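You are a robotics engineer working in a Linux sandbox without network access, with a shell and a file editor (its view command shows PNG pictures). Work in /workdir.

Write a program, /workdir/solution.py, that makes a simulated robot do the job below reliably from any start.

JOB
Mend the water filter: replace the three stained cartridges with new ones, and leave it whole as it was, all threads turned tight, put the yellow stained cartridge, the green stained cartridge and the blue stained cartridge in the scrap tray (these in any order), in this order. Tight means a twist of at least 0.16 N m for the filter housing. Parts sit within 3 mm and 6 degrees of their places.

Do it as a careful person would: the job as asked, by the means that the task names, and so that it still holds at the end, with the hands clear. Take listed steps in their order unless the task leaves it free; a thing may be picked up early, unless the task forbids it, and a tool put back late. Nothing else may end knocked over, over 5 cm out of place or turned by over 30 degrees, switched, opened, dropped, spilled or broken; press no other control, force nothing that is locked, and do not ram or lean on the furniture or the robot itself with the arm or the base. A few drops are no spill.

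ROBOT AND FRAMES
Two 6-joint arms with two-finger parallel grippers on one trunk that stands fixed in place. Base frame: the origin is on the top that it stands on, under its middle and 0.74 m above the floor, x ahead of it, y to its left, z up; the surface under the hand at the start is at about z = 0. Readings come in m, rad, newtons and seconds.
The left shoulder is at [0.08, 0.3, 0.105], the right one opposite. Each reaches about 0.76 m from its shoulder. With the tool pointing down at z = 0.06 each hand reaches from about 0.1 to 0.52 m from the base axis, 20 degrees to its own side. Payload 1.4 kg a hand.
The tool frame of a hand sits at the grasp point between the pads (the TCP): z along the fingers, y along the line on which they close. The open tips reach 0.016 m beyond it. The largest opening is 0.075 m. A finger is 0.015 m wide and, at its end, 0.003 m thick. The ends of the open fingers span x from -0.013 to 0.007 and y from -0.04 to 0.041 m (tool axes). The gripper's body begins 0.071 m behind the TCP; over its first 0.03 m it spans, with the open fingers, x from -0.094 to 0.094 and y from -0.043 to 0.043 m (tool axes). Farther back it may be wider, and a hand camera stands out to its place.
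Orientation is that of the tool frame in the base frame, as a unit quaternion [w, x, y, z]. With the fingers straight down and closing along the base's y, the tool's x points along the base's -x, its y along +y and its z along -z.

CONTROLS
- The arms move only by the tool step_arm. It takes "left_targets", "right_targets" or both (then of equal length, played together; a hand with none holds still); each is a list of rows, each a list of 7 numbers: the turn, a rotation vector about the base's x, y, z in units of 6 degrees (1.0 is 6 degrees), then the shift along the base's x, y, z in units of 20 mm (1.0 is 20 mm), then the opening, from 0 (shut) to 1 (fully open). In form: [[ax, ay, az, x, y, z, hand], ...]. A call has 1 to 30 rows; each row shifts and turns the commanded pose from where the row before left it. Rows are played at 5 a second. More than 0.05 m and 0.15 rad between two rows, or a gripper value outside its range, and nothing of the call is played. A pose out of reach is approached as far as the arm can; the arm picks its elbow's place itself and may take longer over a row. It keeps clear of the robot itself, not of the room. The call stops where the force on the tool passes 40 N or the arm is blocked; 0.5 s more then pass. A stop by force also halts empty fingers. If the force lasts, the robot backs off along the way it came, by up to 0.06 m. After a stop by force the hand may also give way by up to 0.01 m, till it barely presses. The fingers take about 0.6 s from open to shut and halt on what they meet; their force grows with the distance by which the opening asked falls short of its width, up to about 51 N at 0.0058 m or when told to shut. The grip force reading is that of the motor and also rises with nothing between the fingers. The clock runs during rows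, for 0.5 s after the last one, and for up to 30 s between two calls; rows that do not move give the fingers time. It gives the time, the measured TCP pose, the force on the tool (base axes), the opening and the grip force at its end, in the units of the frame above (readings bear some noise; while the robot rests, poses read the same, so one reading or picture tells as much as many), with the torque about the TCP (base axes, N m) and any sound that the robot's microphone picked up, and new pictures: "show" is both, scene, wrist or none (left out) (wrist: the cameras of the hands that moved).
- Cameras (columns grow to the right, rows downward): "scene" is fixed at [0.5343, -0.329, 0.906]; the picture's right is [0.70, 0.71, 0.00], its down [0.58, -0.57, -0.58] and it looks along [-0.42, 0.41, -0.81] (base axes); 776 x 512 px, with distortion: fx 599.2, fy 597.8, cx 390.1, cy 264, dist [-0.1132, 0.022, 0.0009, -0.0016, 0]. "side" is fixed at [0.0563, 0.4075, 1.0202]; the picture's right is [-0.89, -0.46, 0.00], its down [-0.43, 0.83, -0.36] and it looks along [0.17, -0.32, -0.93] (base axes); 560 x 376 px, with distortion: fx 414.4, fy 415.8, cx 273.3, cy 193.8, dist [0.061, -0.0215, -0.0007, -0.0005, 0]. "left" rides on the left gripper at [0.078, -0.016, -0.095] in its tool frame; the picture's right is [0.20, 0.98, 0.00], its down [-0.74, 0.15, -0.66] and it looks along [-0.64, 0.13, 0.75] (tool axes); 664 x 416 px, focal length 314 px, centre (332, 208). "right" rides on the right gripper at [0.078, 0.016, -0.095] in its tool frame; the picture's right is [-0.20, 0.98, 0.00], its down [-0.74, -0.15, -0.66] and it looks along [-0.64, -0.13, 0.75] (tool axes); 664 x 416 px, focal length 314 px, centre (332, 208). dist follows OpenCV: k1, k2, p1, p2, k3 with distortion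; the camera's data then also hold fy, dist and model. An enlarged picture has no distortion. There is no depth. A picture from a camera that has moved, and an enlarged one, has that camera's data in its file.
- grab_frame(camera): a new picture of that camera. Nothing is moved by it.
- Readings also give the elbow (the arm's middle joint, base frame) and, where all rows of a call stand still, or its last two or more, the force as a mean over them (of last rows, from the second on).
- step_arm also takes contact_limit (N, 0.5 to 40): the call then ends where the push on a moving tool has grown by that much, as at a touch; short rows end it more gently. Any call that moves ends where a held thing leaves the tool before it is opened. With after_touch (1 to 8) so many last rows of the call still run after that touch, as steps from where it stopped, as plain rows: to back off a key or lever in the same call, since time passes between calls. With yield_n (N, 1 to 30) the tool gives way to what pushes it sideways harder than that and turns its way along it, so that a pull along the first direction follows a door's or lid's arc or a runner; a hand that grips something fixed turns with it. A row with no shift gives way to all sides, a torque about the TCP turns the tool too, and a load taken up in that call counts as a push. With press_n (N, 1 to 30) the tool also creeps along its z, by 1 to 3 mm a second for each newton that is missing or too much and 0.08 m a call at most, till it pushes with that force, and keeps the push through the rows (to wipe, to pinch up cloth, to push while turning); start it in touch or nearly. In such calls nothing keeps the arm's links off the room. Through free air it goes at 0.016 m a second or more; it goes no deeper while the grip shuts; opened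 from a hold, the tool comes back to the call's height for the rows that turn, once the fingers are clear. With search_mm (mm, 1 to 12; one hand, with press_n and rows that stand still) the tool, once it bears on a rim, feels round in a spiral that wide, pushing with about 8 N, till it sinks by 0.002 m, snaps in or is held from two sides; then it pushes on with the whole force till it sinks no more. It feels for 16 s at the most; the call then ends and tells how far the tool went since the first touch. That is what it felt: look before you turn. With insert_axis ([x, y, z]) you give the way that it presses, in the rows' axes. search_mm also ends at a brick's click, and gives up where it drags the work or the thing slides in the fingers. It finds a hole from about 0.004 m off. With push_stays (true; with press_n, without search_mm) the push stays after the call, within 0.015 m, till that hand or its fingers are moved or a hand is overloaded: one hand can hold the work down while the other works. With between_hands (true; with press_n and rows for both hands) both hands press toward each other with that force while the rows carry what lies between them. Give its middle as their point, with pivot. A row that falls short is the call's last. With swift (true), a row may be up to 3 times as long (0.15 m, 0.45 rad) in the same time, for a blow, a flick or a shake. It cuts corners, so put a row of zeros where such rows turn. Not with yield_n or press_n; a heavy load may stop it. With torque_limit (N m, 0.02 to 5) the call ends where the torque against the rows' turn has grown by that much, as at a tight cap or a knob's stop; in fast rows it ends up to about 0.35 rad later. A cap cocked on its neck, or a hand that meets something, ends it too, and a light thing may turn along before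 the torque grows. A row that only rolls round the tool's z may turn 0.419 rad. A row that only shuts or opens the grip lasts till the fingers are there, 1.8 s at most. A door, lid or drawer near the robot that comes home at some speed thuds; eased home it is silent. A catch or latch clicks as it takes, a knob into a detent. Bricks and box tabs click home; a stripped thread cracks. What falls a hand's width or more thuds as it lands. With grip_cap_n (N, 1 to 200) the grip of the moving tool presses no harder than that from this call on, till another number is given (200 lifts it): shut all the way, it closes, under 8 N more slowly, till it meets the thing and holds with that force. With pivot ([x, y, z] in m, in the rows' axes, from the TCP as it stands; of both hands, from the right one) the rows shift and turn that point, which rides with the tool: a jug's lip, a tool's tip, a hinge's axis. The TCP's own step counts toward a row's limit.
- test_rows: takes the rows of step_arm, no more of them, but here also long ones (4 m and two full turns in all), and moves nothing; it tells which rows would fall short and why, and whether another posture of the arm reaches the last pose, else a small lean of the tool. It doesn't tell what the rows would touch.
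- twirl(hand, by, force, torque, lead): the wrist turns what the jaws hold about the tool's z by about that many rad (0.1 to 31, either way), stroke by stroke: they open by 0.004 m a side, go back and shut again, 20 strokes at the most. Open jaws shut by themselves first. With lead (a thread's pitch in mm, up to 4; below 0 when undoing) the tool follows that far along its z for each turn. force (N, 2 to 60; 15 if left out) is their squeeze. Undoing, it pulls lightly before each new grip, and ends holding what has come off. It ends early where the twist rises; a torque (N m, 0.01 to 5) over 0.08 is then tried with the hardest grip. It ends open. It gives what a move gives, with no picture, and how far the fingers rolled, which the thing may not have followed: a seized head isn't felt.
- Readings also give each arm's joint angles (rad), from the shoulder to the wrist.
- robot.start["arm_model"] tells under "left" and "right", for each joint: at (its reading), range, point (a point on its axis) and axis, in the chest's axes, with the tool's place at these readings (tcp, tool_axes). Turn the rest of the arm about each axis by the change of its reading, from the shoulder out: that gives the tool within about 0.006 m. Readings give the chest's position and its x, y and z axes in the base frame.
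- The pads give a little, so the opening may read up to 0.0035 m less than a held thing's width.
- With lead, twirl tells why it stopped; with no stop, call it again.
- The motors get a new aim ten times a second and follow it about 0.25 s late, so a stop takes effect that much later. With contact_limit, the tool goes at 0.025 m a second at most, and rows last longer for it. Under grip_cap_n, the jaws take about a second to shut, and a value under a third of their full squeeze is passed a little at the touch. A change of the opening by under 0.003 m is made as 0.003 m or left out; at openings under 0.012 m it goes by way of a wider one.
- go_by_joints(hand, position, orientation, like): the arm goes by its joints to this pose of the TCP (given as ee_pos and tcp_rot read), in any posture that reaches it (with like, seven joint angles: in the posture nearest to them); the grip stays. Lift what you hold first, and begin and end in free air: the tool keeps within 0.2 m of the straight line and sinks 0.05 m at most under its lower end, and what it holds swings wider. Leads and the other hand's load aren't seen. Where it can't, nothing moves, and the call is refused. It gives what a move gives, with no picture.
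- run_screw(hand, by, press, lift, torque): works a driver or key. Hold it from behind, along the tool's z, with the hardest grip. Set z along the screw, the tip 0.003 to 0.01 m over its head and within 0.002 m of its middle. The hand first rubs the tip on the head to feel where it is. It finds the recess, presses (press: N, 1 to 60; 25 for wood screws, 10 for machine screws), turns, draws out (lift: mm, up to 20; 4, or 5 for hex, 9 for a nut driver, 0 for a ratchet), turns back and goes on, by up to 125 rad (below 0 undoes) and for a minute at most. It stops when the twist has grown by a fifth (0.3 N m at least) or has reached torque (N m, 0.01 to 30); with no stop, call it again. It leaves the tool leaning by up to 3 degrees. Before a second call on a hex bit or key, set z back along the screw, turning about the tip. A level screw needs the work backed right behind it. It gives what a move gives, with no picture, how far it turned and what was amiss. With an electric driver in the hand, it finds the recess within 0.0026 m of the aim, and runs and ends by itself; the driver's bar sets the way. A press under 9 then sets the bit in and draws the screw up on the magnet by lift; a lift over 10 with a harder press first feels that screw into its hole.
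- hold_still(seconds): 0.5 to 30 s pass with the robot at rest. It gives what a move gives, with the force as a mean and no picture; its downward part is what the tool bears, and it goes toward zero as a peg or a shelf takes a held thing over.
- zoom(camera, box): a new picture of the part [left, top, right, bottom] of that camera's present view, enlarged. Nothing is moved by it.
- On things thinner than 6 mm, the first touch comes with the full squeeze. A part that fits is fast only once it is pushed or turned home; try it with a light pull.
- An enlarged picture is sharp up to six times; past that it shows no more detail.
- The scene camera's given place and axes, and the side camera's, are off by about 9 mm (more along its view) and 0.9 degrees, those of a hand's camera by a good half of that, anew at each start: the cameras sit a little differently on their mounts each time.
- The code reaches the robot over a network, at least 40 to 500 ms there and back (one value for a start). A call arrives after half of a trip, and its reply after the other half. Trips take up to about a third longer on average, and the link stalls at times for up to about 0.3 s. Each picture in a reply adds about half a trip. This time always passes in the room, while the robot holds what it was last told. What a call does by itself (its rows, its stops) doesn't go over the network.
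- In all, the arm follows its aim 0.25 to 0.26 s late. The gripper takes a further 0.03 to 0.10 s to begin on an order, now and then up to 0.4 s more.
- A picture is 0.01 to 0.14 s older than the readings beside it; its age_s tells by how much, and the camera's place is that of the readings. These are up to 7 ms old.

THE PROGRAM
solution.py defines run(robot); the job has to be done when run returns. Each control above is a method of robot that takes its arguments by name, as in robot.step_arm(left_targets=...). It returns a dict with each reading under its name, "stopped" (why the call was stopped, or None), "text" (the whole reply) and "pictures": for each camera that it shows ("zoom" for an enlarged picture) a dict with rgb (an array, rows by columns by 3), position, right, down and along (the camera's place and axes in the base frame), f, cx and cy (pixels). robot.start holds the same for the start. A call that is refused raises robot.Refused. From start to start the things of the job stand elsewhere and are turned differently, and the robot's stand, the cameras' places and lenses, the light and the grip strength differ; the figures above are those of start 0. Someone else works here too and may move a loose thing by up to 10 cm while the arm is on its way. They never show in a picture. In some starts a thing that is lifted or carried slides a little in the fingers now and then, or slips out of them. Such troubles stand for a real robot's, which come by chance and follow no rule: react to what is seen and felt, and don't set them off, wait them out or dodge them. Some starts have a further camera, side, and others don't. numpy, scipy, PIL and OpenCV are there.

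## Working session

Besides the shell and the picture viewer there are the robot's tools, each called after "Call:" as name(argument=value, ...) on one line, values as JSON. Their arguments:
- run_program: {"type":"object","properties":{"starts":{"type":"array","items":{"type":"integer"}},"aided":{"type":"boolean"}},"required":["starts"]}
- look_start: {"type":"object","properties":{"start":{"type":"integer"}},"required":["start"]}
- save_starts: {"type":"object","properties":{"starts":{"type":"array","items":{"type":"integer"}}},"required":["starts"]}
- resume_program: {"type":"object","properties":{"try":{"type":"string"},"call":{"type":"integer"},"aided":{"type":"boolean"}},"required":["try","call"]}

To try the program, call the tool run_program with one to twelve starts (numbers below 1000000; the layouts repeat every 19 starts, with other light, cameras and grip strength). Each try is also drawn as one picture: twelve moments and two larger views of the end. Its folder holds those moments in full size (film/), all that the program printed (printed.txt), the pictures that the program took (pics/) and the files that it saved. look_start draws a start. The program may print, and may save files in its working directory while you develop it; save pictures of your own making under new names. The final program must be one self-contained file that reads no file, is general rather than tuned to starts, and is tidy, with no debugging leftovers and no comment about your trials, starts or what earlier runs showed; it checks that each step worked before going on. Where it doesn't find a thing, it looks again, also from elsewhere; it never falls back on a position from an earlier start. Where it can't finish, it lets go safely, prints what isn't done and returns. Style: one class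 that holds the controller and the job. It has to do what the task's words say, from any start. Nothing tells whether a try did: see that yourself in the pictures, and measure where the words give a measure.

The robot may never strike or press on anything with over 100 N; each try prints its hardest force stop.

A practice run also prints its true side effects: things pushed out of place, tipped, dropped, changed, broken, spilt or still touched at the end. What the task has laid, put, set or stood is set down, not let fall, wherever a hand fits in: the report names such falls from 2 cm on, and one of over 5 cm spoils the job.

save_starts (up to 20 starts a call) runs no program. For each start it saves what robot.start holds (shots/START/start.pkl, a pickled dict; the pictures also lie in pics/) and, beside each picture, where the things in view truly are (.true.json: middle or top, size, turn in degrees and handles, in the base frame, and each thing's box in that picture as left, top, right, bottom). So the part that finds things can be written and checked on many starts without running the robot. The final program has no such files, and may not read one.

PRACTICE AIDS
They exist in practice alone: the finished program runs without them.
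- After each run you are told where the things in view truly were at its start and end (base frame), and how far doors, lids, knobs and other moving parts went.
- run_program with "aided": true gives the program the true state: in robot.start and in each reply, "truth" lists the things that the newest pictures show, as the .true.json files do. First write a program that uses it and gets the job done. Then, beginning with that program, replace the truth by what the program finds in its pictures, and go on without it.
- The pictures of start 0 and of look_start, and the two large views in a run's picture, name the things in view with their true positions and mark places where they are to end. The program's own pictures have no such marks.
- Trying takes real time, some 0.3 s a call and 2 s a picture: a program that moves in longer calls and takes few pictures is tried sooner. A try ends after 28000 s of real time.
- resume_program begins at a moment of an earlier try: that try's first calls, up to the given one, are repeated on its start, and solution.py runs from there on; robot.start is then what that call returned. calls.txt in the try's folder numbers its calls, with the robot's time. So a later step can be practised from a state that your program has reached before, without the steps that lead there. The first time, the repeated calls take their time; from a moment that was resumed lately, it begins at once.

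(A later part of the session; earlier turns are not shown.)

```bash
cd /workdir; grep -n "^    def \|^def \|^class " src/*.py
```

```text
src/a_head.py:84:def unit(v):
src/a_head.py:88:def ramp(x, zero, one):
src/a_head.py:92:def heading(angle):
src/a_head.py:96:def turn(vector):
src/a_head.py:100:def turn_vector(matrix):
src/a_head.py:104:def about(axis, angle):
src/a_head.py:115:def attitude(azimuth, tilt):
src/a_head.py:120:def frame(axis):
src/a_head.py:125:def grid(centre, half, step):
src/a_head.py:130:def eased(count):
src/a_head.py:137:def arm_base(side):
src/a_head.py:141:def forward(side, q):
src/a_head.py:153:def inverse(side, place, axes):
src/a_head.py:173:def usual_lags():
src/a_head.py:178:def joint_margin(q):
src/a_head.py:182:def sag(side, q, flex):
src/a_head.py:197:def true_pose(side, q, model):
src/a_head.py:202:def true_angles(side, place, axes, model):
src/a_head.py:207:def camera_mount(side, model):
src/b_vision.py:5:def cartridge_bands(colour, pleats):
src/b_vision.py:15:def part(bands, foot, axis=UP):
src/b_vision.py:19:def ring(colour, foot):
src/b_vision.py:23:def whole_filter(centre, row):
src/b_vision.py:28:def filter_place(parts):
src/b_vision.py:34:def middle(item):
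src/b_vision.py:38:def centred(bands, centre, axis):
src/b_vision.py:42:def upright(item):
src/b_vision.py:46:def carried(item, place, axes):
src/b_vision.py:51:def seen_from(item, place, axes):
src/b_vision.py:55:def finger_parts(gap):
src/b_vision.py:61:def link_parts(side, q, model):
src/b_vision.py:69:def circle(item, eye, radius, heights, angles):
src/b_vision.py:77:def hidden(points, eye, parts):
src/b_vision.py:95:def outlines(eye, item):
src/b_vision.py:101:    def arc(radius, height, first, last, outward, inside, outside):
src/b_vision.py:130:def probes(eye, item):
src/b_vision.py:171:def likeness(rgb, colour):
src/b_vision.py:195:def make_view(picture, doubt, name):
src/b_vision.py:204:def project(view, points):
src/b_vision.py:216:def inside(view, pixels, border=1):
src/b_vision.py:220:def sample(image, pixels):
src/b_vision.py:228:def shows(view, colour, points):
src/b_vision.py:236:def visible(view, groups, blinds):
src/b_vision.py:246:def part_probes(view, parts, others=()):
src/b_vision.py:251:def agreement(view, groups, place=lambda points: points):
src/b_vision.py:264:def match(view, groups_at, places):
src/b_vision.py:275:def exposure(view, item, others):
src/b_vision.py:282:def changes(rgb, earlier):
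src/b_vision.py:289:def sightings(view, bands, centres, axis, others, changed):
src/b_vision.py:303:def sight_filter(view):
src/b_vision.py:327:def sight_tray(view, others, expected=None):
src/b_vision.py:355:def bare(view, places, radius):
src/b_vision.py:368:def moved(points, pivot, motion):
src/b_vision.py:374:def unmoved(points, pivot, motion):
src/b_vision.py:378:def moved_part(item, pivot, motion):
src/b_vision.py:383:def coarse_motion(view, groups, pivot, prior):
src/b_vision.py:396:def find_edges(view, parts, others, reach):
src/b_vision.py:433:def camera_spread(lever, doubt):
src/b_vision.py:440:def fit(view, parts, freedom, others=(), wide=False, axes=np.eye(3), pivot=None):
src/b_vision.py:452:    def result(motion):
src/b_vision.py:479:def fingertips(brightest, side):
src/c_room.py:5:def solid(centre, half, radius=0., axes=np.eye(3)):
src/c_room.py:10:def column(foot, radius, height, axis=UP):
src/c_room.py:14:def distance(points, solids):
src/c_room.py:16:    def corner(a, b):
src/c_room.py:25:def hand_balls(side, gap):
src/c_room.py:35:def forearm_points(side, q, joints):
src/c_room.py:42:def load_balls(item):
src/c_room.py:50:def marks(parts):
src/c_room.py:56:def grasp_of(thing, tilt, height=None, short=0.):
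src/c_room.py:66:def grasps(thing):
src/c_room.py:75:def make_thing(name, colour, bands, grip_depth):
src/c_room.py:83:def upright_pose(grasp, axes, target):
src/d_class.py:3:class FilterMender:
src/d_class.py:6:    def __init__(self, robot):
src/d_class.py:30:    def call(self, control, **arguments):
src/d_class.py:39:    def read(self, arm, name):
src/d_class.py:42:    def motors(self, arm):
src/d_class.py:45:    def angles(self, arm):
src/d_class.py:50:    def pose(self, arm):
src/d_class.py:53:    def send(self, arm, commands, **options):
src/d_class.py:74:    def realign(self, arm):
src/d_class.py:81:    def drive(self, arm, path, learn=.5, **options):
src/d_class.py:100:    def straight(self, arm, start, end, step=.015, swing=.08):
src/d_class.py:109:    def line(self, arm, place, axes, step=.015, swing=.08, **options):
src/d_class.py:113:    def approach(self, arm, place, axes, tolerance):
src/d_class.py:128:    def set_fingers(self, arm, gap):
src/d_class.py:132:    def holds(self, arm, thing):
src/d_class.py:136:    def grip(self, arm, thing):
src/d_class.py:145:    def station(self, colour):
src/d_class.py:148:    def placed(self, *but):
src/d_class.py:152:    def filter_parts(self):
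src/d_class.py:156:    def blinds(self, *but):
src/d_class.py:161:    def robot_base(self):
src/d_class.py:164:    def solids(self, *but):
src/d_class.py:182:    def clearance(self, arm, q, but=(), loaded=True, gap=FULL_GAP):
src/d_class.py:202:    def route(self, arm, goal):
src/d_class.py:234:    def travel(self, arm, goal):
src/d_class.py:244:    def rest(self, arm, outward=REST_TURNS[0], reach=.23):
src/d_class.py:252:    def make_room(self, arm):
src/d_class.py:259:    def fixed_view(self, name, **zoom):
src/d_class.py:270:    def enlarged(self, view, target, half):
src/d_class.py:280:    def survey(self):
src/d_class.py:292:    def set_filter(self, centre, row):
src/d_class.py:301:    def find_filter(self):
src/d_class.py:321:    def correct_cameras(self):
src/d_class.py:337:    def find_tray(self):
src/d_class.py:347:    def candidates(self, view, thing, centre, half):
src/d_class.py:370:    def examine(self, view, thing, guess):
src/d_class.py:385:    def settle(self, thing, findings):
src/d_class.py:396:    def floor(self, places):
src/d_class.py:402:    def in_tray(self, places, margin=0.):
src/d_class.py:408:    def find_things(self):
src/d_class.py:433:    def nearest_arm(self, place):
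src/d_class.py:439:    def hand_view(self, arm):
src/d_class.py:452:    def viewpoints(self, arm, points, blinds, room=.02, along=None):
src/d_class.py:481:    def look(self, arm, points, blinds, near, visited, along=None):
src/d_class.py:492:    def calibrate(self, arm):
src/d_class.py:518:    def solve_model(self, arm):
src/d_class.py:538:    def measure_filter(self, view, close=False):
src/d_class.py:552:    def measure(self, view, thing):
src/d_class.py:574:    def seat_height(self, thing):
src/d_class.py:577:    def station_marks(self, colour):
src/d_class.py:581:    def seek(self, arm, thing, near=None):
src/d_class.py:597:    def inspect(self, arm, thing, near=None):
src/d_class.py:601:    def check(self, arm, thing):
src/d_class.py:611:    def measure_tray(self, view):
src/d_class.py:623:    def forget_scrap(self):
src/d_class.py:627:    def seek_tray(self, arm, near=None):
src/d_class.py:638:    def measure_load(self, arm, view):
src/d_class.py:655:    def rise(self, thing, site):
src/d_class.py:661:    def ways(self, arm, thing, grasp, target, rise, gap=None):
src/d_class.py:676:    def best_way(self, arm, thing, grasp, target, site):
src/d_class.py:684:    def merits(self, thing, target, site):
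src/d_class.py:690:    def seat(self, thing):
src/d_class.py:693:    def tray_places(self, thing):
src/d_class.py:703:    def table_places(self, thing):
src/d_class.py:717:    def plan(self, thing, targets, site, onward=None):
src/d_class.py:741:    def pick(self, arm, thing, grasp):
src/d_class.py:762:    def comes_up(self, arm, axes):
src/d_class.py:772:    def load_height(self, arm, target):
src/d_class.py:776:    def lower(self, arm, way, target):
src/d_class.py:787:    def release(self, arm, way, target, site):
src/d_class.py:795:    def set_down(self, arm, target, site):
src/d_class.py:807:    def line_up(self, arm, way, height):
src/d_class.py:818:    def insert(self, arm):
src/d_class.py:846:    def wiggle(self, arm, place, axes):
src/d_class.py:853:    def transfer(self, thing, site):
src/d_class.py:872:    def park(self, thing, site):
src/d_class.py:882:    def stand_up(self, thing):
src/d_class.py:901:    def plan_drag(self, thing, arms):
src/d_class.py:924:    def drag(self, thing):
src/d_class.py:949:    def plan_strokes(self, housing, arms):
src/d_class.py:968:    def wind(self, housing, way, amount):
src/d_class.py:997:    def stroke(self, arm, place, last, way):
src/d_class.py:1009:    def meets_stop(self, arm, way):
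src/d_class.py:1026:    def unscrew(self, housing):
src/d_class.py:1031:    def tighten(self, housing):
src/d_class.py:1041:    def next_step(self):
src/d_class.py:1075:    def free_hands(self):
src/d_class.py:1090:    def begin(self):
src/d_class.py:1095:    def attempt(self, step):
src/d_class.py:1106:    def not_done(self):
src/d_class.py:1112:    def put_aside(self, arm):
src/d_class.py:1123:    def work(self):
src/d_class.py:1140:def run(robot):
```

```bash
cd /workdir; sed -n 1,660p src/d_class.py
```

```text
class FilterMender:
    """The controller and the job. A RuntimeError is a setback, after which the job is resumed."""

    def __init__(self, robot):
        self.robot, self.reading = robot, robot.start
        self.random = np.random.default_rng(0)
        self.arms = [Record(name=name, side=side, model=np.zeros(18), sights=[], tips=None,
                            lag=usual_lags(), gap=FULL_GAP, load=None, grasp=None,
                            first_grasp=None, rest=None) for name, side in SIDES.items()]
        for arm in self.arms:
            arm.first = arm.command = self.motors(arm)
        self.cameras = {name: Record(turn=np.eye(3), shift=np.zeros(3), doubt=FIXED_DOUBT,
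                                     first=None)
                        for name in ('scene', 'side') if name in robot.start['pictures']}
        self.centre = self.row = self.tray = self.working = None
        self.housings, self.stained, self.new = ({
            colour: make_thing(name.format(colour), colour, bands(colour), depth)
            for colour in COLOURS} for name, bands, depth in (
                ('the housing of the {} station', lambda colour: HOUSING_BANDS, .013),
                ('the {} stained cartridge', partial(cartridge_bands, pleats='brown'), .022),
                ('the new {} cartridge', partial(cartridge_bands, pleats='pale'), .022)))
        self.things = [*self.housings.values(), *self.stained.values(), *self.new.values()]
        for housing in self.housings.values():
            housing.free, housing.tight = False, True

    # ------------------------------------------------------------ readings and controls

    def call(self, control, **arguments):
        try:
            reply = getattr(self.robot, control)(**arguments)
        except self.robot.Refused as refusal:
            raise RuntimeError(f'{control} was refused: {refusal}') from refusal
        if 'left_joint angles' in reply:
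            self.reading = reply
        return reply

    def read(self, arm, name):
        return np.array(self.reading[f'{arm.name}_{name}'], float)

    def motors(self, arm):
        return np.delete(self.read(arm, 'joint angles'), 2)

    def angles(self, arm):
        """The angles of the links, which trail their motors by the backlash."""
        q = self.motors(arm)
        return q + BACKLASH * np.clip((q - arm.command) / .008, -1, 1)

    def pose(self, arm):
        return true_pose(arm.side, self.angles(arm), arm.model)[:2]

    def send(self, arm, commands, **options):
        """Play commanded joint angles as rows; tells whether they all ran."""
        commands = np.vstack([arm.command, *commands])
        places, axes, _ = forward(arm.side, commands)
        rows, opening = [], arm.gap / FULL_GAP
        for i in range(1, len(commands)):
            spin, shift = turn_vector(axes[i] @ axes[i - 1].T), places[i] - places[i - 1]
            count = int(max(np.linalg.norm(spin) / .145, np.linalg.norm(shift) / .048)) + 1
            rows += [[*(np.r_[spin / (6 * DEG), shift / .02] / count).tolist(), opening]] * count
        rows += [[0.] * 6 + [opening]] * (1 if rows else 2)
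        arm.command, arm.rest = commands[-1], None
        for first in range(0, len(rows), 30):
            reply = self.call('step_arm', **{f'{arm.name}_targets': rows[first:first + 30]},
                              **options)
            if reply['stopped'] or 'out of reach' in reply['text']:
                self.realign(arm)
                if reply['stopped'] and not options:
                    raise RuntimeError(f"the {arm.name} arm was {reply['stopped']}")
                return False
        return True

    def realign(self, arm):
        """Set the commanded pose to the measured one, so that it is known again."""
        arm.command, self.working = self.motors(arm), arm
        self.call('go_by_joints', hand=arm.name, position=self.read(arm, 'ee_pos').tolist(),
                  orientation=self.read(arm, 'tcp_rot').tolist(),
                  like=self.read(arm, 'joint angles').tolist())

    def drive(self, arm, path, learn=.5, **options):
        """Follow joint angles, each command leading by the lag that friction gives its joint."""
        if arm is not self.working:
            self.realign(arm)
        start = anchor = self.angles(arm)
        lead, way, commands = arm.command - anchor, np.zeros(6), []
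        for q in path:
            going = (way * (q - anchor) > 0) | (np.abs(q - anchor) > .003)
            start = np.where(going & (way * (q - anchor) < 0), anchor, start)
            way, anchor = np.where(going, np.sign(q - anchor), way), np.where(going, q, anchor)
            lead = np.where(going, np.where(way > 0, arm.lag[1], arm.lag[0]), lead)
            commands.append(np.clip(anchor + lead, JOINT_LOW + .005, JOINT_HIGH - .005))
        done = self.send(arm, commands, **options)
        for joint in np.flatnonzero(np.abs(anchor - start) > .006) if done else ():
            lag = np.clip((arm.command - self.angles(arm))[joint] * way[joint], -.01, .05)
            known = arm.lag[int(way[joint] > 0)]
            known[joint] += learn * (lag * way[joint] - known[joint])
        return done

    def straight(self, arm, start, end, step=.015, swing=.08):
        """Joint angles along the straight way between two poses."""
        spin, shift = turn_vector(end[1] @ start[1].T), end[0] - start[0]
        t = eased(int(max(np.linalg.norm(shift) / step, np.linalg.norm(spin) / swing)) + 1)[:, None]
        path = true_angles(arm.side, start[0] + t * shift, turn(t * spin) @ start[1], arm.model)
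        if joint_margin(path).min() < 0:
            raise RuntimeError(f'the {arm.name} arm cannot reach along its way')
        return path

    def line(self, arm, place, axes, step=.015, swing=.08, **options):
        return self.drive(arm, self.straight(arm, self.pose(arm), (place, axes), step, swing),
                          **options)

    def approach(self, arm, place, axes, tolerance):
        """Come down to a pose by a run-up, repeated until the lags it learns put the tool there."""
        goal = true_angles(arm.side, place, axes, arm.model)
        back = true_angles(arm.side, place + .015 * UP, axes, arm.model) - goal
        back[[0, 4, 5]] = 1e-6
        start = goal + np.sign(back) * np.maximum(np.abs(back), RUN_UP)
        point = arm.grasp.foot if arm.load else np.zeros(3)
        for _ in range(4):
            lead_in = self.straight(arm, self.pose(arm), true_pose(arm.side, start, arm.model))
            self.drive(arm, [*lead_in, start, *start + np.outer(eased(4), goal - start)], learn=.9)
            now, turned = self.pose(arm)
            miss = now - place + (turned - axes) @ point
            if np.linalg.norm(miss * [1, 1, .5]) < tolerance:
                break

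    def set_fingers(self, arm, gap):
        arm.gap = gap
        self.send(arm, [])

    def holds(self, arm, thing):
        return (abs(self.read(arm, 'finger_gap') - 2 * thing.radius + .001) < .003
                and self.read(arm, 'finger_force') > 6)

    def grip(self, arm, thing):
        self.set_fingers(arm, 2 * thing.radius - SQUEEZE)
        if not self.holds(arm, thing):
            self.set_fingers(arm, arm.gap)
        if not self.holds(arm, thing):
            raise RuntimeError(f'the fingers did not get hold of {thing.name}')

    # ------------------------------------------------------------ what stands where

    def station(self, colour):
        return self.centre + (COLOURS.index(colour) - 1) * STATION_PITCH * heading(self.row)

    def placed(self, *but):
        return [thing for thing in self.things if thing.site not in (None, 'hand')
                and not any(thing is other for other in but)]

    def filter_parts(self):
        return ([ring(colour, self.station(colour)) for colour in COLOURS]
                + [housing for housing in self.housings.values() if housing.tight])

    def blinds(self, *but):
        """Everything that may hide something else from a camera."""
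        necks = [part([(.025, 0, NECK_HEIGHT, 'white')], self.station(c)) for c in COLOURS]
        return self.placed(*but) + necks

    def robot_base(self):
        return np.mean([arm.model[6:9] for arm in self.arms], 0) * [1, 1, 0]

    def solids(self, *but):
        """Everything that stands on the table; the leaflet leans behind the filter."""
        base = self.robot_base()
        found = [column(base, .05, .12), column(base, .025, 1)]
        found += [column(base + arm_base(arm.side) * [1, 1, 0], .05, .16) for arm in self.arms]
        found += [column(t.foot, t.radius, t.length, t.axis) for t in self.placed(*but)]
        if self.centre is not None:
            axes, origin = about(2, self.row), self.centre * [1, 1, 0]
            found += [solid(origin + axes @ centre, half, radius, axes @ about(0, lean))
                      for centre, half, radius, lean in FILTER_SOLIDS]
        if self.tray:
            axes = about(2, self.tray.angle)
            for i, sign in product((0, 1), (-1, 1)):
                centre = self.tray.centre + sign * TRAY_HALF[i] * axes[:, i] + TRAY_RIM / 2 * UP
                half = np.r_[np.where(np.arange(2) == i, .002, TRAY_HALF), TRAY_RIM / 2]
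                found.append(solid(centre, half, 0, axes))
        return found

    def clearance(self, arm, q, but=(), loaded=True, gap=FULL_GAP):
        """For each posture: the least distance of the arm, and of its load, from anything."""
        place, axes, joints = true_pose(arm.side, q, arm.model)
        balls = hand_balls(arm.side, gap)
        if arm.load and loaded:
            balls = np.vstack([balls, load_balls(arm.grasp)])
        points = place[..., None, :] + balls[:, :3] @ np.swapaxes(axes, -1, -2)
        other = self.robot_base() + arm_base(-arm.side) * [1, 1, 0]
        solids = self.solids(*but) + [column(other, .1, .5)]
        upper, offset = joints[..., 1:2, :] - joints[..., :1, :], points - joints[..., :1, :]
        along = np.clip((offset * upper).sum(-1) / (upper * upper).sum(-1), 0, 1)
        girth = .04 + .021 * ramp(along, .3, .12)
        upper_arm = np.linalg.norm(offset - along[..., None] * upper, axis=-1) - girth
        table = points[..., 2] + .008 * (np.arange(len(balls)) < 2)
        nearest = np.min([distance(points, solids), table, upper_arm], 0)
        forearm = distance(forearm_points(arm.side, q, joints), solids) - .045
        return np.minimum((nearest - balls[:, 3]).min(-1), forearm.min(-1))

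    # ------------------------------------------------------------ travelling

    def route(self, arm, goal):
        """Joint angles of start, two waypoints and goal of a short way that keeps clear."""
        start = self.angles(arm)
        ends = self.clearance(arm, np.array([start, goal]))
        t = np.linspace(0, 3, 37)[:, None]
        blend = np.maximum(1 - np.abs(t - np.arange(4)), 0)
        mean = start + np.outer([.25, .75], goal - start)
        spread, best = np.outer([1, 1], [.2, .2, .25, .25, .15, .15]), None
        for count in (1, 60, 50, 50, 40, 40):
            noise = self.random.normal(size=(count, 2, 6)) + self.random.normal(size=(count, 1, 6))
            noise[0] = 0
            routes = np.concatenate([np.tile(start, (count, 1, 1)), mean + .7 * spread * noise,
                                     np.tile(goal, (count, 1, 1))], 1)
            q = blend @ routes
            steps = np.linalg.norm(np.diff(q, axis=1), axis=-1)
            gone = np.cumsum(steps, 1)
            wanted = np.minimum(ends[0] + .04 * gone, ends[1] + .04 * (gone[:, -1:] - gone))
            wanted = np.minimum(wanted, .025)
            lack = np.maximum(wanted - self.clearance(arm, q[:, 1:]) - .002, 0).max(1)
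            limit = np.minimum(joint_margin(routes[:, 1:3]).min(1) - .05, 0)
            cost = gone[:, -1] + 150 * lack - 30 * limit
            order = np.argsort(cost)
            if best is None or cost[order[0]] < best[0]:
                best = cost[order[0]], lack[order[0]], routes[order[0]]
            if count == 1 and best[1] == 0:
                return np.array([start, goal])
            if count > 1:
                mean, spread = best[2][1:3], .7 * spread
        if best[1] > .012:
            raise RuntimeError(f'the {arm.name} arm finds no clear way')
        return best[2]

    def travel(self, arm, goal):
        route = self.route(arm, goal)
        gone = np.r_[0, np.cumsum(np.abs(np.diff(route, axis=0)).max(1) + 1e-6)]
        t = gone[-1] * eased(int(gone[-1] / .075) + 2)
        self.drive(arm, np.column_stack([np.interp(t, gone, angles) for angles in route.T]))
        if arm.load and not self.holds(arm, arm.load):
            raise RuntimeError(f'{arm.load.name} slipped out of the fingers')
        if np.linalg.norm(self.pose(arm)[0] - true_pose(arm.side, goal, arm.model)[0]) > .024:
            raise RuntimeError(f'the {arm.name} arm met something on its way')

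    def rest(self, arm, outward=REST_TURNS[0], reach=.23):
        """Fold the arm above everything; turned outward, it is in nobody's way."""
        if arm.rest != outward:
            azimuth = arm.side * outward
            place = arm_base(arm.side) + reach * heading(azimuth) + .125 * UP
            self.travel(arm, inverse(arm.side, place, attitude(azimuth, 25 * DEG)))
            arm.rest = outward

    def make_room(self, arm):
        for other in self.arms:
            if other is not arm:
                self.rest(other)

    # ------------------------------------------------------------ the fixed cameras

    def fixed_view(self, name, **zoom):
        reply = self.call('zoom' if zoom else 'grab_frame', camera=name, **zoom)
        camera = self.cameras[name]
        view = make_view(reply['pictures']['zoom' if zoom else name], camera.doubt, name)
        view.eye, view.axes = camera.turn @ view.eye + camera.shift, camera.turn @ view.axes
        if camera.first is None:
            camera.first = view.rgb
        view.blinds = [link for arm in self.arms
                       for link in link_parts(arm.side, self.angles(arm), arm.model)]
        return view

    def enlarged(self, view, target, half):
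        """The part of a fixed camera's view round the target; a hand camera is near enough."""
        if view.name not in self.cameras:
            return view
        size = np.array(view.rgb.shape[1::-1])
        reach = half * view.focal[0] / np.linalg.norm(target - view.eye) * size / size[1]
        reach = np.minimum(reach, size / 2 - 1)
        centre = np.clip(project(view, target), reach, size - reach)
        return self.fixed_view(view.name, box=[int(x) for x in (*centre - reach, *centre + reach)])

    def survey(self):
        """Lists of views of the table: by the fixed cameras past the arms, then by the hands."""
        for outward in REST_TURNS:
            for arm in self.arms:
                self.rest(arm, outward)
            yield [self.fixed_view(name) for name in self.cameras]
        for arm in self.arms:
< truncated lines 287-381 >
...en.share > share and seen.edges > 25:
                return seen.score * seen.share, seen.parts[0]
        return 0, None

    def settle(self, thing, findings):
        """Take the best of the findings to be the thing; tells whether there was any."""
        quality, item = max(findings, key=lambda found: found[0], default=(0, None))
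        if quality:
            thing.foot, thing.axis, thing.seated = item.foot, item.axis, False
            thing.site = 'tray' if self.in_tray(middle(item)) else 'table'
            thing.fallen = not upright(item) or item.foot[2] > DECK / 2
            if item.axis[2] > .95 and np.linalg.norm(item.foot - self.seat(thing).foot) < .025:
                thing.site, thing.fallen = 'station', False
        return quality > 0

    def floor(self, places):
        """The height of the surface at the places: table, tray or the filter's deck."""
        centre, half, _, _ = FILTER_SOLIDS[0]
        local = (places - self.centre) @ about(2, self.row) - centre
        return DECK * (np.abs(local) < half)[..., :2].all(-1) + TRAY_FLOOR * self.in_tray(places)

    def in_tray(self, places, margin=0.):
        if not self.tray:
            return np.zeros(places.shape[:-1], bool)
        local = (places - self.tray.centre) @ about(2, self.tray.angle)
        return (np.abs(local[..., :2]) < TRAY_HALF - margin).all(-1)

    def find_things(self):
        """Find every thing whose place is not known, then take a close look at it."""
        unknown = [thing for thing in self.things if thing.site is None]
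        for thing in (thing for thing in unknown if thing.foot is not None):
            seat = self.seat(thing)
            if np.linalg.norm((thing.foot - seat.foot)[:2]) < .1:
                thing.site, thing.foot, thing.axis, thing.fallen = 'station', seat.foot, UP, False
                if self.seek(self.nearest_arm(seat.foot), thing):
                    return
        for views in self.survey():
            for thing in (thing for thing in self.things if thing.site is None):
                guesses = sorted(((score, view, guess) for view in views for score, guess
                                  in self.candidates(view, thing, TABLE_MIDDLE, TABLE_HALF)),
                                 key=lambda found: -found[0])
                findings = [self.examine(self.enlarged(view, middle(item), .15), thing, item)
                            for score, view, item in guesses[:5] if score > .75 * guesses[0][0]]
                self.settle(thing, findings)
            missing = [thing for thing in self.things if thing.site is None]
            if not missing:
                break
        else:
            raise RuntimeError(f'{missing[0].name} was not found')
        for thing in sorted(unknown, key=lambda thing: -thing.foot[1]):
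            self.inspect(self.nearest_arm(middle(thing)), thing)

    def nearest_arm(self, place):
        return min(self.arms, key=lambda arm: .15 * bool(arm.load)
                   + abs(np.linalg.norm(place - arm_base(arm.side)) - .35))

    # ------------------------------------------------------------ the hand cameras

    def hand_view(self, arm):
        """A picture from the hand, placed by the arm's model; a load is measured in it too."""
        picture = self.call('grab_frame', camera=arm.name)['pictures'][arm.name]
        view = make_view(picture, HAND_DOUBTS[(len(arm.sights) + 4) // 5], arm.name)
        (place, axes), (eye, optics) = self.pose(arm), camera_mount(arm.side, arm.model)
        view.eye, view.axes = place + axes @ eye, axes @ optics
        fingers = finger_parts(self.read(arm, 'finger_gap'))
        view.blinds = [carried(item, place, axes) for item in fingers]
        if arm.load:
            self.measure_load(arm, view)
            view.blinds.append(carried(arm.grasp, place, axes))
        return view

    def viewpoints(self, arm, points, blinds, room=.02, along=None):
        """Postures near the points, and how well the hand camera sees them from each.

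        If a direction is given, it is better to look along it, either way.
        """
        draw, centre = partial(self.random.uniform, size=700), points.mean(0)
        radial = np.arctan2(*(centre - arm_base(arm.side))[1::-1])
        azimuth = radial + draw(-1, 1) * draw(.3, 1.7)
        tilt = draw(0, .65)
        if arm.load:
            tilt = np.arctan2(-arm.grasp.axis[0], -arm.grasp.axis[2]) + draw(-.25, .1)
        place = centre - draw(-.03, .2)[:, None] * heading(azimuth + draw(-.6, .6))
        place[:, 2] = draw(.14, .27)
        axes = attitude(azimuth, tilt)
        q = true_angles(arm.side, place, axes, arm.model)
        usable = joint_margin(q) > .08
        usable[usable] = self.clearance(arm, q[usable]) > room
        place, axes, (eye, optics) = place[usable], axes[usable], camera_mount(arm.side, arm.model)
        local = (points - place[:, None]) @ axes
        sight = (local - eye) @ optics
        shown = (np.abs(sight[..., :2]) < sight[..., 2:] * [.95, .6]).all(-1)
        shown &= ~hidden(local, eye, finger_parts(arm.gap) + ([arm.grasp] if arm.load else []))
        eyes = place + axes @ eye
        shown &= ~hidden(np.broadcast_to(points, local.shape), eyes[:, None], blinds)
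        if not shown.any():
            raise RuntimeError(f'the {arm.name} hand finds no place to look from')
        slant = 1 if along is None else ramp(np.abs(unit(eyes - centre) @ along), -.2, .75)
        return q[usable], slant * (shown * ramp(sight[..., 2], .7, .22)).mean(1)

    def look(self, arm, points, blinds, near, visited, along=None):
        """Take a picture of the points from a posture like near and unlike those visited."""
        self.make_room(arm)
        q, shown = self.viewpoints(arm, points, blinds, along=along)
        merit = shown - (0 if near is None else .25 * np.linalg.norm(q - near, axis=1))
        for old in visited:
            merit -= .5 * ramp(np.linalg.norm(q - old, axis=1), .7, 0)
        visited.append(q[merit.argmax()])
        self.travel(arm, visited[-1])
        return self.hand_view(arm)

    def calibrate(self, arm):
        """Learn the arm's errors from views of the filter in postures that differ widely."""
        self.make_room(arm)
        parts, visited = self.filter_parts(), []
        brightest = self.robot.start['pictures'][arm.name]['rgb'].max(2)
        while len(arm.sights) < 6:
            if len(visited) > 11:
                raise RuntimeError(f'the {arm.name} hand camera does not see the filter')
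            q, shown = self.viewpoints(arm, marks(parts), [], .04 if arm.sights else .055)
            novelty = np.min([np.linalg.norm(q - old, axis=1) for old in visited] or [0 * shown], 0)
            merit = np.minimum(shown, .65) + .3 * np.minimum(novelty, 1.5) * (len(arm.sights) > 0)
            high = true_pose(arm.side, q, arm.model)[0][:, 2] > .17
            visited.append(q[(merit + .1 * shown + .2 * np.minimum(novelty, .5) + high).argmax()])
            self.travel(arm, visited[-1])
            view = self.hand_view(arm)
            brightest = np.maximum(brightest, view.rgb.max(2))
            tips = fingertips(brightest, arm.side)
            arm.tips = None if tips is None else (tips - view.centre) / view.focal
            seen = fit(view, parts, STILL, self.blinds(*parts), wide=True)
            if seen.edges > 100 and seen.share > .45 and seen.score > .6:
                floor = camera_spread(seen.pivot - seen.view.eye, (.1 * DEG, .0005))
                spread = np.linalg.inv(seen.certainty + np.eye(6)) + floor
                arm.sights.append((self.angles(arm), seen.view.eye, seen.view.axes, seen.pivot,
                                   np.linalg.cholesky(np.linalg.inv(spread)).T))
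                self.solve_model(arm)

    def solve_model(self, arm):
        q, eyes, optics, pivots, weights = map(np.array, zip(*arm.sights))
        levers = np.einsum('nj,nji->ni', pivots - eyes, optics)
        first = forward(arm.side, arm.first)[0]

        def misses(model):
            place, axes, _ = true_pose(arm.side, q, model)
            eye, mount = camera_mount(arm.side, model)
            seem = np.c_[turn_vector(axes @ mount @ optics.transpose(0, 2, 1)),
                         place + np.einsum('nij,nj->ni', axes, eye + levers @ mount.T) - pivots]
            found = [model / MODEL_SPREAD, np.einsum('nij,nj->ni', weights, seem).ravel(),
                     (true_pose(arm.side, arm.first, model)[0] - first) / [.025, .025, .012]]
            if arm.tips is not None:
                sight = (FINGERTIP + np.outer([-1, 1], [0, .039, 0]) - eye) @ mount
                found.append((sight[:, :2] / sight[:, 2:] - arm.tips).ravel() / .002)
            return np.concatenate(found)

        arm.model = least_squares(misses, arm.model, x_scale=MODEL_SPREAD, loss='soft_l1',
                                  f_scale=2., max_nfev=25).x

    def measure_filter(self, view, close=False):
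        """Update the filter's place; gives the view as corrected by it, or None.

        From close by, only the rings are trusted.
        """
        parts = self.filter_parts()[:3 if close else None]
        for wide in (False,) if close else (False, True):
            seen = fit(view, parts, FILTER_SHIFTS[2 * wide], self.blinds(*parts), wide)
            if seen.share > .5 and (seen.edges > 20 if close else
                                    seen.edges > 50 and seen.score > .6):
                self.set_filter(*filter_place(seen.parts))
                return seen.view
        return None

    def measure(self, view, thing):
        """Update the thing's place from a view of a hand camera; tells whether it was seen."""
        if thing.site != 'station':
            findings = [self.examine(view, thing, thing)]
            if findings[0][0] < .5:
                findings += [self.examine(view, thing, guess) for _, guess
                             in self.candidates(view, thing, middle(thing), .14)]
            return self.settle(thing, findings) and (thing.site != 'station'
                                                     or self.measure(view, thing))
        view = self.measure_filter(view)
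        if view is None:
            return False
        for wide in (False, True):
            seen = fit(view, [thing], ON_STATION, self.blinds(thing), wide)
            if seen.edges > 30 and seen.share > .45 and seen.score > .55:
                thing.foot, thing.axis = seen.parts[0].foot, seen.parts[0].axis
                offset = thing.foot - self.station(thing.colour)
                thing.seated = (np.hypot(*offset[:2]) < .004 and thing.axis[2] > np.cos(4 * DEG)
                                and offset[2] < self.seat_height(thing) + .003)
                return True
        return False

    def seat_height(self, thing):
        return THREAD_RISE if thing.bands is HOUSING_BANDS else 0.

    def station_marks(self, colour):
        rings = [ring(other, self.station(other)) for other in (*COLOURS, colour)]
        return marks(rings + [housing for housing in self.housings.values() if housing.tight])[::2]

    def seek(self, arm, thing, near=None):
        """Measure a thing with the hand camera, from up to three places; tells if it was seen."""
        points, visited = marks([thing]), []
        blinds = [other for other in self.placed(thing) if other.site != 'station']
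        if thing.site == 'station':
            points = np.vstack([points, points, self.station_marks(thing.colour)])
        else:
            blinds = self.placed(thing)
        along = thing.axis if thing.fallen and near is None else None
        for _ in range(3):
            if self.measure(self.look(arm, points, blinds, near, visited, along), thing):
                return True
        if not thing.tight:
            thing.site, thing.seated = None, False
        return False

    def inspect(self, arm, thing, near=None):
        if not self.seek(arm, thing, near):
            raise RuntimeError(f'{thing.name} is not where it was')

    def check(self, arm, thing):
        """A last look from just above a thing; gives the small shift that it shows."""
        seen = fit(self.hand_view(arm), [thing], NEARBY, self.blinds(thing))
        if seen.sought > 40 and seen.share < .35 and seen.score < .85:
            raise RuntimeError(f'{thing.name} has been moved')
        before = thing.foot
        if seen.edges > 30:
            thing.foot = seen.parts[0].foot
        return thing.foot - before

    def measure_tray(self, view):
        """Update the tray's place from a view of a hand camera; tells whether it was seen.

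        If it has been moved, all that it holds has to be found again.
        """
        score, centre, angle = sight_tray(view, self.blinds(), self.tray)
        if score > .6:
            if np.linalg.norm(centre - self.tray.centre) > .025:
                self.forget_scrap()
            self.tray = Record(centre=centre, angle=angle)
        return score > .6

    def forget_scrap(self):
        for thing in (thing for thing in self.things if thing.site == 'tray'):
            thing.site = None

    def seek_tray(self, arm, near=None):
        """Measure the tray with the hand camera, from up to three places; tells if it was seen."""
        axes, visited = about(2, self.tray.angle), []
        top = self.tray.centre + grid(TRAY_RIM * UP, TRAY_HALF + .001, .02) @ axes.T
        rim = top[~self.in_tray(top, .01)]
        if not any(self.measure_tray(self.look(arm, rim, self.placed(), near, visited))
                   for _ in range(3)):
            self.tray = None
            self.forget_scrap()
        return bool(self.tray)

    def measure_load(self, arm, view):
        """Update how the load lies in the fingers, unless it still fits as it was last seen."""
        place, axes = self.pose(arm)
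        view = Record(**{**vars(view), 'doubt': (.02 * DEG, .0001)})
        fits = [fit(view, [carried(arm.grasp, place, axes)], STILL)]
        for grasp, slack in ((arm.grasp, 1), (arm.first_grasp, 2), (arm.first_grasp, 3.5)):
            fits.append(fit(view, [carried(grasp, place, axes)], slack * IN_FINGERS, (), slack > 1,
                            axes, place))
            if any(seen.edges > 30 and min(seen.share, seen.score) > .55 for seen in fits):
                break
        trust = 0 if arm.grasp is arm.first_grasp else .15
        seen = max(fits, key=lambda seen: seen.share + .5 * seen.score + trust * (seen is fits[0]))
        if seen is not fits[0] and seen.edges > 30 and seen.share > .45:
            arm.grasp = seen_from(seen.parts[0], place, axes)

    # ------------------------------------------------------------ planning grasps

    def rise(self, thing, site):
        """How far the thing has to go straight up to be free, and the open hand to be above it."""
        if site == 'station' and thing.bands is HOUSING_BANDS:
            return CARTRIDGE_LENGTH + .012 - THREAD_RISE
        return .06
```

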